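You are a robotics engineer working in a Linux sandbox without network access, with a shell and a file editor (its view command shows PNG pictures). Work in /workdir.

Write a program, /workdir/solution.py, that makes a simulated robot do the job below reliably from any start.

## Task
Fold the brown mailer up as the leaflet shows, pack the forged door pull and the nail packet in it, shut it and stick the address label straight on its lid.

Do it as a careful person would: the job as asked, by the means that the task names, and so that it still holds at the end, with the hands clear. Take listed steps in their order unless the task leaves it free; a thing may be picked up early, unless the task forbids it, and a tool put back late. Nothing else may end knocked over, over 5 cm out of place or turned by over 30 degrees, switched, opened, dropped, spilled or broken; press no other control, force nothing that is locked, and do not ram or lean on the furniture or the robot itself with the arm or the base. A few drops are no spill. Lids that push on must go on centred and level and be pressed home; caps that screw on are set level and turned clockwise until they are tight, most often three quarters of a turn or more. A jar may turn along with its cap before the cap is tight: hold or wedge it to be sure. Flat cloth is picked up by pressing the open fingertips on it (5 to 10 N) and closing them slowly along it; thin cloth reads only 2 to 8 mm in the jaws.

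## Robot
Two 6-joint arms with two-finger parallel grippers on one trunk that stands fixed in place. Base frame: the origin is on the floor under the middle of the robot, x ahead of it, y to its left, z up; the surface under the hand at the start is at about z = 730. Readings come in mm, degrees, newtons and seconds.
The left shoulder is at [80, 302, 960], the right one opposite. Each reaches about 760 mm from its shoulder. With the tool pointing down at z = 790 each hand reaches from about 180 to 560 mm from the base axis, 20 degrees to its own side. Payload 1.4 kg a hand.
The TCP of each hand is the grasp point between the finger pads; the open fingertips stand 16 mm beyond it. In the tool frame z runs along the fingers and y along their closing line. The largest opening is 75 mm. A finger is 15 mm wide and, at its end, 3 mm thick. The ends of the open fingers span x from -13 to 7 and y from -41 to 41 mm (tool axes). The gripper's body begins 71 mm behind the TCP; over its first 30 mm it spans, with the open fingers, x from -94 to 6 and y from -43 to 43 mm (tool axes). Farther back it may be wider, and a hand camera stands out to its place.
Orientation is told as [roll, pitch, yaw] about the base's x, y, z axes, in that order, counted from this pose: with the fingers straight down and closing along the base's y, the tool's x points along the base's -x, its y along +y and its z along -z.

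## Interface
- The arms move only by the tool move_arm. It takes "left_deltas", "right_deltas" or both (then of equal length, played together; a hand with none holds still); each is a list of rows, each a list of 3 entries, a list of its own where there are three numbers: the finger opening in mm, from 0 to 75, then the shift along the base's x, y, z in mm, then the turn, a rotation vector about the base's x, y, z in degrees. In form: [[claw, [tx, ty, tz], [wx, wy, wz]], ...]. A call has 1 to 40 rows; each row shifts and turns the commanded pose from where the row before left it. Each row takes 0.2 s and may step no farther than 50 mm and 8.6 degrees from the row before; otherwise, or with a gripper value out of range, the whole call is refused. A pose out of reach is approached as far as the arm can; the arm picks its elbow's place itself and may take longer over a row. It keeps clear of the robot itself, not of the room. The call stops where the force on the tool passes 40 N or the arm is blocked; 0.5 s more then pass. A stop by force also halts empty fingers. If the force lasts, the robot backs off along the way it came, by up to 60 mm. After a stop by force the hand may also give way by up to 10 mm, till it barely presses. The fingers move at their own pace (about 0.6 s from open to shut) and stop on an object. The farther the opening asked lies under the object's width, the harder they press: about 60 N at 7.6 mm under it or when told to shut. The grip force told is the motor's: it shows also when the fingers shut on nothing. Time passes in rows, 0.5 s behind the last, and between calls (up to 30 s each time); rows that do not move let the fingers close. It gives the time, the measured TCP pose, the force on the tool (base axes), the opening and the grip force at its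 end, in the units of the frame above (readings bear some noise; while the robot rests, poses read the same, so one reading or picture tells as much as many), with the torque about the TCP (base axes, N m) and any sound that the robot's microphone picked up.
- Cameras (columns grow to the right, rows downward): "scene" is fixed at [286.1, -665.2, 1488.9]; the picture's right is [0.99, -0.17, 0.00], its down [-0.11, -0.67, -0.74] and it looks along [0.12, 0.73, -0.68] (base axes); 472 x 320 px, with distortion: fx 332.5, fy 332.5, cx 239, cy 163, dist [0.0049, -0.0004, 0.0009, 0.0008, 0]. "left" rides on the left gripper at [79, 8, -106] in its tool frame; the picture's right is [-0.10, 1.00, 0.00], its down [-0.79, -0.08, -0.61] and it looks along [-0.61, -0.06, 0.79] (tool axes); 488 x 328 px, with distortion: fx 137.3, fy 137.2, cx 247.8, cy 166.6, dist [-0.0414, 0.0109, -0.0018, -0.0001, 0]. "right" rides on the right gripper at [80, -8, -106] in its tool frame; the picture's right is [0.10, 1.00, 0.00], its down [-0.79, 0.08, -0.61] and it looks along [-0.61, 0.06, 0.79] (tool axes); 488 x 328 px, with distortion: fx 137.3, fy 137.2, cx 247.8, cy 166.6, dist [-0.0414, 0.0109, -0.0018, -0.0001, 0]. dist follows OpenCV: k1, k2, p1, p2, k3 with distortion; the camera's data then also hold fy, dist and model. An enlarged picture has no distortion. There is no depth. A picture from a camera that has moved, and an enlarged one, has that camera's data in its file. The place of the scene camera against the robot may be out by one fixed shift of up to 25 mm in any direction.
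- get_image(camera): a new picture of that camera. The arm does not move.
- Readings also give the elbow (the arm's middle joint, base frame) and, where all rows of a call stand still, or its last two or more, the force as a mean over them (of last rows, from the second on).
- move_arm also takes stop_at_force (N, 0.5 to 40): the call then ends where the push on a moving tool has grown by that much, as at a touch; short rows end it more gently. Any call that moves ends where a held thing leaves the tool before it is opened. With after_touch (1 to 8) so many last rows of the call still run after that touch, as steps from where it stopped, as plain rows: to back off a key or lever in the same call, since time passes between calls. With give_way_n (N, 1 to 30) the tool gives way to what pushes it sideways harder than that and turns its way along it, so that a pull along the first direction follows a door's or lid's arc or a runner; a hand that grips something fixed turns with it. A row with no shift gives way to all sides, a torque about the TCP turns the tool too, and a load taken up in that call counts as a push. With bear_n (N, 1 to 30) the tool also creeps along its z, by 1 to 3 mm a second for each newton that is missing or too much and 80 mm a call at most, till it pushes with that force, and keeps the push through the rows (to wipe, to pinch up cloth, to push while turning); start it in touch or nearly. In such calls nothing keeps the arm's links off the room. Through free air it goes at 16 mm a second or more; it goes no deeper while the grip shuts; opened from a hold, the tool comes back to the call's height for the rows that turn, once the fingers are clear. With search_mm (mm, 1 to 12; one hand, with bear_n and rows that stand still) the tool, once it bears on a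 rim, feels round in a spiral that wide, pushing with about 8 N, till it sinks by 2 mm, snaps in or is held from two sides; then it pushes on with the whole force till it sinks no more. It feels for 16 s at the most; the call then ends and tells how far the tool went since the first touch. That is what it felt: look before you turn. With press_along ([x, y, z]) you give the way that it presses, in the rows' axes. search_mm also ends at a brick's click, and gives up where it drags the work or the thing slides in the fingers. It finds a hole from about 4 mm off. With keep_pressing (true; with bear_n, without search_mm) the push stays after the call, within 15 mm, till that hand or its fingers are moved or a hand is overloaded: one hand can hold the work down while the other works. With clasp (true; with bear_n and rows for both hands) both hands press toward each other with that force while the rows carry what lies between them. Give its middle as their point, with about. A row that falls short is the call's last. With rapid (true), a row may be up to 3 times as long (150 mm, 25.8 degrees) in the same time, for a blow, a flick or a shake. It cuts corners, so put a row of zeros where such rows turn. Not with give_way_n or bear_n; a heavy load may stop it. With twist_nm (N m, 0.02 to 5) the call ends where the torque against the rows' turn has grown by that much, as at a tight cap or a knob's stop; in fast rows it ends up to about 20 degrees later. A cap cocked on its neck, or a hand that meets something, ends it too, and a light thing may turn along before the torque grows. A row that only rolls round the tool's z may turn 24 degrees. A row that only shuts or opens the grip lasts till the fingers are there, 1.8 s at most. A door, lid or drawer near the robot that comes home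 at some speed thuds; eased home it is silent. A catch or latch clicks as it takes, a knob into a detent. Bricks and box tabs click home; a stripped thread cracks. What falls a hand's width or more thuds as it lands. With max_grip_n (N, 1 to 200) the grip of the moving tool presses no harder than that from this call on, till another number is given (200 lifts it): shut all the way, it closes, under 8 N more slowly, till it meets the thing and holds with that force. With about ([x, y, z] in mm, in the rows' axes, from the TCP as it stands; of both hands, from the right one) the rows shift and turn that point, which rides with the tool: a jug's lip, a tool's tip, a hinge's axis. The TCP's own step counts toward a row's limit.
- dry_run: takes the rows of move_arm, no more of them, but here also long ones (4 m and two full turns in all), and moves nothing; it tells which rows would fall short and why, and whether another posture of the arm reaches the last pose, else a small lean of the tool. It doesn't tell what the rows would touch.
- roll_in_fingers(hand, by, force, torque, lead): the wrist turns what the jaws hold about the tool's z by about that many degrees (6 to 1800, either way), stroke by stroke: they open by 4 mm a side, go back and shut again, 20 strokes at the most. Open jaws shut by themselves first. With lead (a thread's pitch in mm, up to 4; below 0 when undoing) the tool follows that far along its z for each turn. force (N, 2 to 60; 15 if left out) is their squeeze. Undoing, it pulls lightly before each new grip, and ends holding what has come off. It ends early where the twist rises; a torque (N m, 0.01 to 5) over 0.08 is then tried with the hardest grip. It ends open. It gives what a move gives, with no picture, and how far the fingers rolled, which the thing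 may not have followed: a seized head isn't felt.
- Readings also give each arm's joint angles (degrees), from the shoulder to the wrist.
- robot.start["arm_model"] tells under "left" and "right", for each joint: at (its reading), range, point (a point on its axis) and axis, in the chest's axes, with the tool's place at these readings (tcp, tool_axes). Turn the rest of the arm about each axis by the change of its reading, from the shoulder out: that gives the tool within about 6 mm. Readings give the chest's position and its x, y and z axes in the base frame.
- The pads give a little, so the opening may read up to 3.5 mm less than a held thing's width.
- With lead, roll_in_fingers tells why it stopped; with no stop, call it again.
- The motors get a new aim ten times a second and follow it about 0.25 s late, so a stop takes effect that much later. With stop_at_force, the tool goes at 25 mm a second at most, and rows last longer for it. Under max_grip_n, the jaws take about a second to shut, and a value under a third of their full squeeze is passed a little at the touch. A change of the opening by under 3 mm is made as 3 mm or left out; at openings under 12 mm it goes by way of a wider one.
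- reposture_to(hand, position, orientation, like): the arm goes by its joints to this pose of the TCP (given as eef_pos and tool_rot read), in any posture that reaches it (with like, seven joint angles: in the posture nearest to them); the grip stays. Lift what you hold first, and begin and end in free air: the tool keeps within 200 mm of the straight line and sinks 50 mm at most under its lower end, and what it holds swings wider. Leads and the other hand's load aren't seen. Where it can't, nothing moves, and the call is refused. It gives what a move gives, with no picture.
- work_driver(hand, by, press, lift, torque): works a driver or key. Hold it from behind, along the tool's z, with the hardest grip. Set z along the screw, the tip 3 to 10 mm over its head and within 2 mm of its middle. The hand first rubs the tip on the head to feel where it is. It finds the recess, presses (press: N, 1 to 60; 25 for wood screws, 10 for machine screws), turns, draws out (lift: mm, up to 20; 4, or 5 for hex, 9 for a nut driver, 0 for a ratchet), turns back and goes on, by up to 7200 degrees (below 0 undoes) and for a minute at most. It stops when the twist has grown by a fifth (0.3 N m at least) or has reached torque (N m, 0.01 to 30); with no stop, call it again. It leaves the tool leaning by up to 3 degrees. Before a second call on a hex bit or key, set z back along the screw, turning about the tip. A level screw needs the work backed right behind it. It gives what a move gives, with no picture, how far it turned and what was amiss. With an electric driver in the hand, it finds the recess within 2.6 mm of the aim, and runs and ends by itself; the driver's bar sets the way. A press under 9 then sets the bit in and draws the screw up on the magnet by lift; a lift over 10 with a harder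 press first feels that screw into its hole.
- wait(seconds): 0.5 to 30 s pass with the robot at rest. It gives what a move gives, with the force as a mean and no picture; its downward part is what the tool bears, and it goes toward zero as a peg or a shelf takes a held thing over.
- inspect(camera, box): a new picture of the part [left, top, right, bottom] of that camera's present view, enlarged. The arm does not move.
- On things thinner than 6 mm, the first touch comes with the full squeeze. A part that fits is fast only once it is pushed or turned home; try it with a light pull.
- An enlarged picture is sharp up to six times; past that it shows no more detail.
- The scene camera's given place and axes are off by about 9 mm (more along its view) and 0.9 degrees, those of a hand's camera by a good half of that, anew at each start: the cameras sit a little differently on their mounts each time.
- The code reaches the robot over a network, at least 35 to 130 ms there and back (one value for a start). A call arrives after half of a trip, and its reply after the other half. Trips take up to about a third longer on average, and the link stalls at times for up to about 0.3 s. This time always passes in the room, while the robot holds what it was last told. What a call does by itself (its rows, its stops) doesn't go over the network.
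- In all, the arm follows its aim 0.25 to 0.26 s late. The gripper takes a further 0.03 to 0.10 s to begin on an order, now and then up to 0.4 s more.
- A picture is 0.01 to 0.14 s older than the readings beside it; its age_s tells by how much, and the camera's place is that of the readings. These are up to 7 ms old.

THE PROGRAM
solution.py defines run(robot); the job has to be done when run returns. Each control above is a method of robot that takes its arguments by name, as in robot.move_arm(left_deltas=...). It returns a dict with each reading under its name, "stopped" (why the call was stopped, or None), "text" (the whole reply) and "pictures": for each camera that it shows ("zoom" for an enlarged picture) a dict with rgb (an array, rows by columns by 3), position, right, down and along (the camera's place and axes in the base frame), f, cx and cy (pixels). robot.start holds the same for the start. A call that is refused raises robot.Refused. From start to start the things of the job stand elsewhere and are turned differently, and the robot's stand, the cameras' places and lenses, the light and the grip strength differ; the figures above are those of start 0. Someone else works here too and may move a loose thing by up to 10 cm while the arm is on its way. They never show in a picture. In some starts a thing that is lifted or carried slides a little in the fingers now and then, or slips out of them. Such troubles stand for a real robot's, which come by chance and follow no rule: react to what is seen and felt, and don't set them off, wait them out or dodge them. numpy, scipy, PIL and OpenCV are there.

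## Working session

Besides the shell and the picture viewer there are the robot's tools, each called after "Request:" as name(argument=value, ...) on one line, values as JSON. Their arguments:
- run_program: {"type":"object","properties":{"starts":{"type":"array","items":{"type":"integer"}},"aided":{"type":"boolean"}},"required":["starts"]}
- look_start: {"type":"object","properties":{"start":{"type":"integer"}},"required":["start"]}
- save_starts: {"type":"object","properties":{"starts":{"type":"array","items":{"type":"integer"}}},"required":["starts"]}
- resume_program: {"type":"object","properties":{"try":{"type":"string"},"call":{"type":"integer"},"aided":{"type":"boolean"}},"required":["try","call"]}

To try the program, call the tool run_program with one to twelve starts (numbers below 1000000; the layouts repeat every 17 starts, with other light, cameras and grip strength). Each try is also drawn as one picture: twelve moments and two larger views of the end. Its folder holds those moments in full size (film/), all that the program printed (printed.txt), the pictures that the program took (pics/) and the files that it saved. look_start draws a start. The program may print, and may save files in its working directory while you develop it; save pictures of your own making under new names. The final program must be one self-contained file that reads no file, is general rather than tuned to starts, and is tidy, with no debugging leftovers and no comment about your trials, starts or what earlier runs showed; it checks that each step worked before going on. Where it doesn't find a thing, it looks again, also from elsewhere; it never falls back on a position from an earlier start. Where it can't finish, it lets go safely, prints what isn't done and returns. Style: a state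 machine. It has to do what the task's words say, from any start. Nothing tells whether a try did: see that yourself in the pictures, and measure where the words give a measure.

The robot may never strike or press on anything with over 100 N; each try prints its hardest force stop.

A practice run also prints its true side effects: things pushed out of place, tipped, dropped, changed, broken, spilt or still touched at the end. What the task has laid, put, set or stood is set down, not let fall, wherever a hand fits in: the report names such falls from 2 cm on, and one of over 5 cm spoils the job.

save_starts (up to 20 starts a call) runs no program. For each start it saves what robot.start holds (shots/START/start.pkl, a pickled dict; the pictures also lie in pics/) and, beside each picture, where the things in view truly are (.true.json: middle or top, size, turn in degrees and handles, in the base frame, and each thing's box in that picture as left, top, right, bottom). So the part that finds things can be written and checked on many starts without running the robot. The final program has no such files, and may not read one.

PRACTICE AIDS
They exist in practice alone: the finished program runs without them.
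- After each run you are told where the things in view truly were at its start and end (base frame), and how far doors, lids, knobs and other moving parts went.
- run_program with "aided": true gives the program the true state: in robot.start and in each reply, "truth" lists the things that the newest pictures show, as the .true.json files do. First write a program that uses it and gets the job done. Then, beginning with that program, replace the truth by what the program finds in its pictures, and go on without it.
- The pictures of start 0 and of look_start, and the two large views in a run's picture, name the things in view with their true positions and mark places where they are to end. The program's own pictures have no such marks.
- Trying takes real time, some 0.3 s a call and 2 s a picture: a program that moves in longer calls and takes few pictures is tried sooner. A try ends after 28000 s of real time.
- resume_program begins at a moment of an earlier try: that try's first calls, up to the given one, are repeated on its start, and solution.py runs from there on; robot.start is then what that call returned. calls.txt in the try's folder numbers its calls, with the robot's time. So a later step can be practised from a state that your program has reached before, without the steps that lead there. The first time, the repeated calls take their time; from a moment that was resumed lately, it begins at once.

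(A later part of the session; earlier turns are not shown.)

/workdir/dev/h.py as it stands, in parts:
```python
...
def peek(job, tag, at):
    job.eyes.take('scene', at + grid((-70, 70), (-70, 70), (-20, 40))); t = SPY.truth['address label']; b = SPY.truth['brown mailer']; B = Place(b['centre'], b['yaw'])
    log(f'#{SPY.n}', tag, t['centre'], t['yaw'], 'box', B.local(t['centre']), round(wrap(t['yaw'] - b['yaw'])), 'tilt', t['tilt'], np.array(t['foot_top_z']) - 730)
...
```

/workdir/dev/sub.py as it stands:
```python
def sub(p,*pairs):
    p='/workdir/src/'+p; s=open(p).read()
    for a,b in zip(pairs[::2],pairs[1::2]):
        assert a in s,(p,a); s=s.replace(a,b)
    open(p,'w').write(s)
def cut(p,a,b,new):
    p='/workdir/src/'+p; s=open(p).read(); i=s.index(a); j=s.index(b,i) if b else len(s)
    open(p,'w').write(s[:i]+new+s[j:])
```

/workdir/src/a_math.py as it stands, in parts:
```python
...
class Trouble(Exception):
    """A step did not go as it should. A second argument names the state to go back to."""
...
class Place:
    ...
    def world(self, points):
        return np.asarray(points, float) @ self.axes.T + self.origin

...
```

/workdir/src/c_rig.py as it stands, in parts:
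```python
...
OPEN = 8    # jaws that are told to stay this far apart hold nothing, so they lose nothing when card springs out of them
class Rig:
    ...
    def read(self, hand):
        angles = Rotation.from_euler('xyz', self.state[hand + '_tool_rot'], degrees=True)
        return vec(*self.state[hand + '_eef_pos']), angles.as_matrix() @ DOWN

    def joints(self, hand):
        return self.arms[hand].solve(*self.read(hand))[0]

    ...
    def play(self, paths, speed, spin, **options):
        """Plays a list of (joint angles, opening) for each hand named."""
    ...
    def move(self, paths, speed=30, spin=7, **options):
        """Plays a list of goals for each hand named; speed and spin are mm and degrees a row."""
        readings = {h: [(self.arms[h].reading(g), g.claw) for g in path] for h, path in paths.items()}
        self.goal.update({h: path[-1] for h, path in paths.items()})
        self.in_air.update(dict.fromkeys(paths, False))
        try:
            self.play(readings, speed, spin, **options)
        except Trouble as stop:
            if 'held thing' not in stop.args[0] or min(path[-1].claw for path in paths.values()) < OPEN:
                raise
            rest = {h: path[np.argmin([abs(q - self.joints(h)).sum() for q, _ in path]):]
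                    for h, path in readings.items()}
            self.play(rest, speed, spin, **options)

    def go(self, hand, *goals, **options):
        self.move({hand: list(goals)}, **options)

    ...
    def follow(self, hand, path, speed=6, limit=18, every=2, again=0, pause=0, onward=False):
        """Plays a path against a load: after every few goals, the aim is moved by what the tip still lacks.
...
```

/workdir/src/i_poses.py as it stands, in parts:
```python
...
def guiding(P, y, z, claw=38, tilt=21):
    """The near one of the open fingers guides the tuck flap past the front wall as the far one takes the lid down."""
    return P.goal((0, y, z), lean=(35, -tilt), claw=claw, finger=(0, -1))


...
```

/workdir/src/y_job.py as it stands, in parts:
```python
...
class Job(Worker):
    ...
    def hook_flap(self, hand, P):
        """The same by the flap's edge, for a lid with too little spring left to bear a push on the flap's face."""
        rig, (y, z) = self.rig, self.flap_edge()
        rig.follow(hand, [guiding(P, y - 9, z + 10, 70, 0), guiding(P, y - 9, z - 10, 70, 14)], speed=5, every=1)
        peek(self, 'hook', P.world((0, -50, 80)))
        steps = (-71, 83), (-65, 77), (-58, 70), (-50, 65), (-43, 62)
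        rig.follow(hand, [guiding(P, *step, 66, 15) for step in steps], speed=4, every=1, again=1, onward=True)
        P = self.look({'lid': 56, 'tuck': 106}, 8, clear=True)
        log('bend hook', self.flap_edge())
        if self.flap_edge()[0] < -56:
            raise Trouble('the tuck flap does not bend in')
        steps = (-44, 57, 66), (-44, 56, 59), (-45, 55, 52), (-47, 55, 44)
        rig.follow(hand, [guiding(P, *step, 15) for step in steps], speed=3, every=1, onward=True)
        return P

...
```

```bash
cd /workdir && export OMP_NUM_THREADS=1; python3 - <<'E'
exec(open('/workdir/dev/sub.py').read())
sub('y_job.py','''        rig.follow(hand, [guiding(P, y - 9, z + 10, 70, 0), guiding(P, y - 9, z - 10, 70, 14)], speed=5, every=1)
        peek(self, 'hook', P.world((0, -50, 80)))
        steps = (-71, 83), (-65, 77), (-58, 70), (-50, 65), (-43, 62)
        rig.follow(hand, [guiding(P, *step, 66, 15) for step in steps], speed=4, every=1, again=1, onward=True)
''','''        rig.go(hand, guiding(P, y - 8, z + 12, 70, 12), guiding(P, y - 8, z - 9, 70, 12), speed=5)
        peek(self, 'hook', P.world((0, -50, 80)))
        steps = (-72, 83, 11), (-66, 77, 10), (-59, 71, 9), (-52, 66, 8), (-45, 62, 7)
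        rig.follow(hand, [guiding(P, y, z, 66, tilt) for y, z, tilt in steps], speed=4, every=1, again=1)
''','''        steps = (-44, 57, 66), (-44, 56, 59), (-45, 55, 52), (-47, 55, 44)
        rig.follow(hand, [guiding(P, *step, 15) for step in steps], speed=3, every=1, onward=True)
''','''        rig.follow(hand, [guiding(P, -45, 57, 66, tilt) for tilt in (4, 1, -2, -5)], speed=3, every=1, onward=True)
        peek(self, 'down', P.world((0, -50, 80)))
        rig.go(hand, guiding(P, -55, 70, 60, 0), speed=4)
''')
s=open('/workdir/src/c_rig.py').read()
a=s.index("        try:\n            self.play(readings"); b=s.index("    def go(self")
s=s[:a]+'''        for _ in range(5):
            try:
                return self.play(readings, speed, spin, **options)
            except Trouble as stop:
                if 'held thing' not in stop.args[0] or min(path[-1].claw for path in paths.values()) < OPEN:
                    raise
            readings = {h: path[np.argmin([abs(q - self.joints(h)).sum() for q, _ in path]):]
                        for h, path in readings.items()}
        raise Trouble('a move is stopped again and again')

'''+s[b:]
open('/workdir/src/c_rig.py','w').write(s)
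E
grep -n "def peek" -A6 dev/h.py | cut -c1-220; STOP=take_label TRIES=2 TRUTH=0 ./b 097_start31 783 | tail -1
```

```text
39:def peek(job, tag, at):
40-    job.eyes.take('scene', at + grid((-70, 70), (-70, 70), (-20, 40))); t = SPY.truth['address label']; b = SPY.truth['brown mailer']; B = Place(b['centre'], b['yaw'])
41-    log(f'#{SPY.n}', tag, t['centre'], t['yaw'], 'box', B.local(t['centre']), round(wrap(t['yaw'] - b['yaw'])), 'tilt', t['tilt'], np.array(t['foot_top_z']) - 730)
42-TRUE = {'front': 'front wall', 'back': 'back wall', 'lid': 'lid', 'tuck': 'tuck flap'}
43-for mark, sd in (('+', 'right'), ('-', 'left')): TRUE.update({k + mark: f'{sd} {v}' for k, v in {'front ear': 'front ear', 'back ear': 'back ear', 'wing': 'lid wing', 'outer': 'outer wall', 'top': 'wall top', 'inner':
44-def true_shape(T, gauge):
45-    A, B = gauge; t = T['brown mailer']
undefined T0 in run
```

Request:
resume_program(try="097_start31", call=783, aided=true)

```text
start 31: the program ran to its end; ended at 1628 s after 36 calls; force stops 0; side effects: none; picture: runs/102_start31/film.png
truly, at the start (base frame, mm): brown mailer middle [369.0, 156.0, 731.0], turned 27.0 degrees; forged door pull middle [553.0, 464.0, 744.0], turned -70.0 degrees; brown mailer inside top [367.0, 160.0, 733.0], turned 27.0 degrees; nail packet middle [312.0, 448.0, 739.0], turned -19.0 degrees; address label middle [395.0, -119.0, 805.0], turned -87.0 degrees; brown mailer left front ear middle [307.0, 37.0, 731.0], turned to -0.0 degrees (shut 90.0, open 0.0); brown mailer left wall top middle [241.0, 91.0, 731.0], turned to -0.0 degrees (shut 90.0, open 0.0); brown mailer left inner wall middle [216.0, 79.0, 731.0], turned to -0.0 degrees (shut 90.0, open 0.0); brown mailer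 left outer wall middle [267.0, 105.0, 731.0], turned to -0.0 degrees (shut 90.0, open 0.0); brown mailer front wall middle [405.0, 86.0, 731.0], turned to 0.0 degrees (shut 90.0, open 0.0); label feeder middle [456.0, -115.0, 767.0], turned -87.0 degrees; brown mailer left back ear middle [237.0, 177.0, 731.0], turned to 0.0 degrees (shut 90.0, open 0.0); brown mailer lid middle [297.0, 297.0, 731.0], turned to -0.0 degrees (shut 90.0, open 0.0); brown mailer tuck flap middle [264.0, 363.0, 731.0], turned to -0.0 degrees (shut 90.0, open 0.0); brown mailer left lid wing middle [212.0, 254.0, 731.0], turned to 0.0 degrees (shut 90.0, open 0.0); brown mailer back wall middle [332.0, 227.0, 731.0], turned to -0.0 degrees (shut 90.0, open 0.0)
truly, at the end (base frame, mm): brown mailer middle [372.0, 66.0, 731.0], turned -88.0 degrees; forged door pull middle [350.0, 68.0, 747.0], turned 93.0 degrees; nail packet middle [387.0, 63.0, 742.0], turned -89.0 degrees; address label middle [395.0, -119.0, 805.0], turned -87.0 degrees; brown mailer tuck flap middle [321.0, 64.0, 855.0], turned to -3.8 degrees (shut 90.0, open 0.0); brown mailer back wall middle [425.0, 68.0, 757.0], turned to 91.1 degrees (shut 90.0, open 0.0); brown mailer lid middle [382.0, 66.0, 812.0], turned to 54.5 degrees (shut 90.0, open 0.0); brown mailer right lid wing middle [373.0, -9.0, 798.0], turned to 96.3 degrees (shut 90.0, open 0.0); brown mailer left wall top middle [369.0, 151.0, 783.0], turned to 81.3 degrees (shut 90.0, open 0.0); brown mailer left inner wall middle [369.0, 147.0, 759.0], turned to 97.8 degrees (shut 90.0, open 0.0); brown mailer left outer wall middle [369.0, 154.0, 757.0], turned to 89.5 degrees (shut 90.0, open 0.0); brown mailer front wall middle [318.0, 64.0, 757.0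], turned to 90.3 degrees (shut 90.0, open 0.0); brown mailer right wall top middle [375.0, -19.0, 783.0], turned to 80.6 degrees (shut 90.0, open 0.0); brown mailer right inner wall middle [375.0, -15.0, 759.0], turned to 98.5 degrees (shut 90.0, open 0.0); brown mailer right outer wall middle [375.0, -23.0, 757.0], turned to 89.5 degrees (shut 90.0, open 0.0); label feeder middle [456.0, -115.0, 767.0], turned -87.0 degrees
truly, parts that move: brown mailer left front ear turns from 90 (shut) to 0 (open) degrees: -0 at the start, -0 to 89.5 on the way, 89.5 at the end; brown mailer left wall top turns from 90 (shut) to 0 (open) degrees: -0 at the start, -0 to 81.3 on the way, 81.3 at the end; brown mailer left inner wall turns from 90 (shut) to 0 (open) degrees: -0 at the start, -0 to 97.9 on the way, 97.8 at the end; brown mailer left outer wall turns from 90 (shut) to 0 (open) degrees: -0 at the start, -0 to 89.5 on the way, 89.5 at the end; brown mailer front wall turns from 90 (shut) to 0 (open) degrees: 0 at the start, 0 to 90.9 on the way, 90.3 at the end; brown mailer left back ear turns from 90 (shut) to 0 (open) degrees: 0 at the start, 0 to 0 on the way, 0 at the end; brown mailer lid turns from 90 (shut) to 0 (open) degrees: -0 at the start, -0 to 88.6 on the way, 54.5 at the end; brown mailer tuck flap turns from 90 (shut) to 0 (open) degrees: -0 at the start, -27 to 50.7 on the way, -3.8 at the end
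shut: the tuck flap does not bend in
shut @819 cpu 36 wall 115
```

```bash
cd /workdir && wc -l src/*.py && grep -n "def " src/y_job.py
```

```text
   152 src/a_math.py
   135 src/b_arm.py
   243 src/c_rig.py
    91 src/d_mailer.py
    69 src/e_view.py
   153 src/f_fit.py
   192 src/g_eyes.py
   128 src/h_things.py
   191 src/i_poses.py
   169 src/j_plan.py
    87 src/k_track.py
   323 src/x_hands.py
   516 src/y_job.py
    16 src/z_run.py
  2465 total
24:    def survey(self):
45:    def curl_lid(self):
64:    def front_wall(self):
90:    def crease(self, hand, wall, x):
101:    def raise_lid(self):
123:    def back_wall(self):
149:    def hold_box(self, hand, z=14, claw=44, push=12):
156:    def ears(self):
183:    def side_wall(self):
193:        def over(angle, lean):
224:    def pack(self):
242:    def wing(self):
273:    def tuck(self):
293:    def shut(self):
314:    def steer_in(self, work, hold):
329:    def flap_edge(self):
333:    def push_flap(self, hand, P):
352:    def hook_flap(self, hand, P):
368:    def find_label(self, hand):
374:    def take_label(self):
402:    def label_over(self, hand, P, name, heights):
412:    def aim_label(self, work, helper, side):
433:    def stick_label(self):
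457:    def rub(self, hand, P, xs):
464:    def smooth_label(self):
472:    def check_label(self):
482:    def step(self, state):
505:    def give_up(self):
```

```bash
cd /workdir && cat final b
```

```text
#!/bin/bash
# builds the final solution.py (no harness, no log lines)
cd /workdir; cat src/*.py | grep -v -E '^\s*(log|peek)\(' > solution.py; python3 dev/lint.py solution.py all; python3 -c "import ast;ast.parse(open('solution.py').read())"; grep -n -E "SPY|[^.]log\(|peek" solution.py; wc -l solution.py
#!/bin/bash
# ./b [RUN CALL] ; env STOP=state, TRUTH=0/1 (act on the true mailer shape), JOB=files of the job (default src/[x-z]*.py)
cd /workdir; cat src/[a-w]*.py > solution.py; J0=$(wc -l < solution.py); cat ${JOB:-src/[xy]*.py} >> solution.py; J1=$(wc -l < solution.py); cat dev/h.py >> solution.py
if [ -n "$1" ]; then echo "RESUME=('$1',$2)" >> solution.py; else echo "RESUME=None" >> solution.py; fi
echo "RES='$RES'; GOTO='$GOTO'; STOP='$STOP'; TRUTH=${TRUTH:-0}; SNAP=(${SNAP}); TRIES=${TRIES:-99}; JOB0=$J0; JOB1=$((J1+1))" >> solution.py; python3 dev/lint.py solution.py; python3 -c "import ast;ast.parse(open('solution.py').read())"
```

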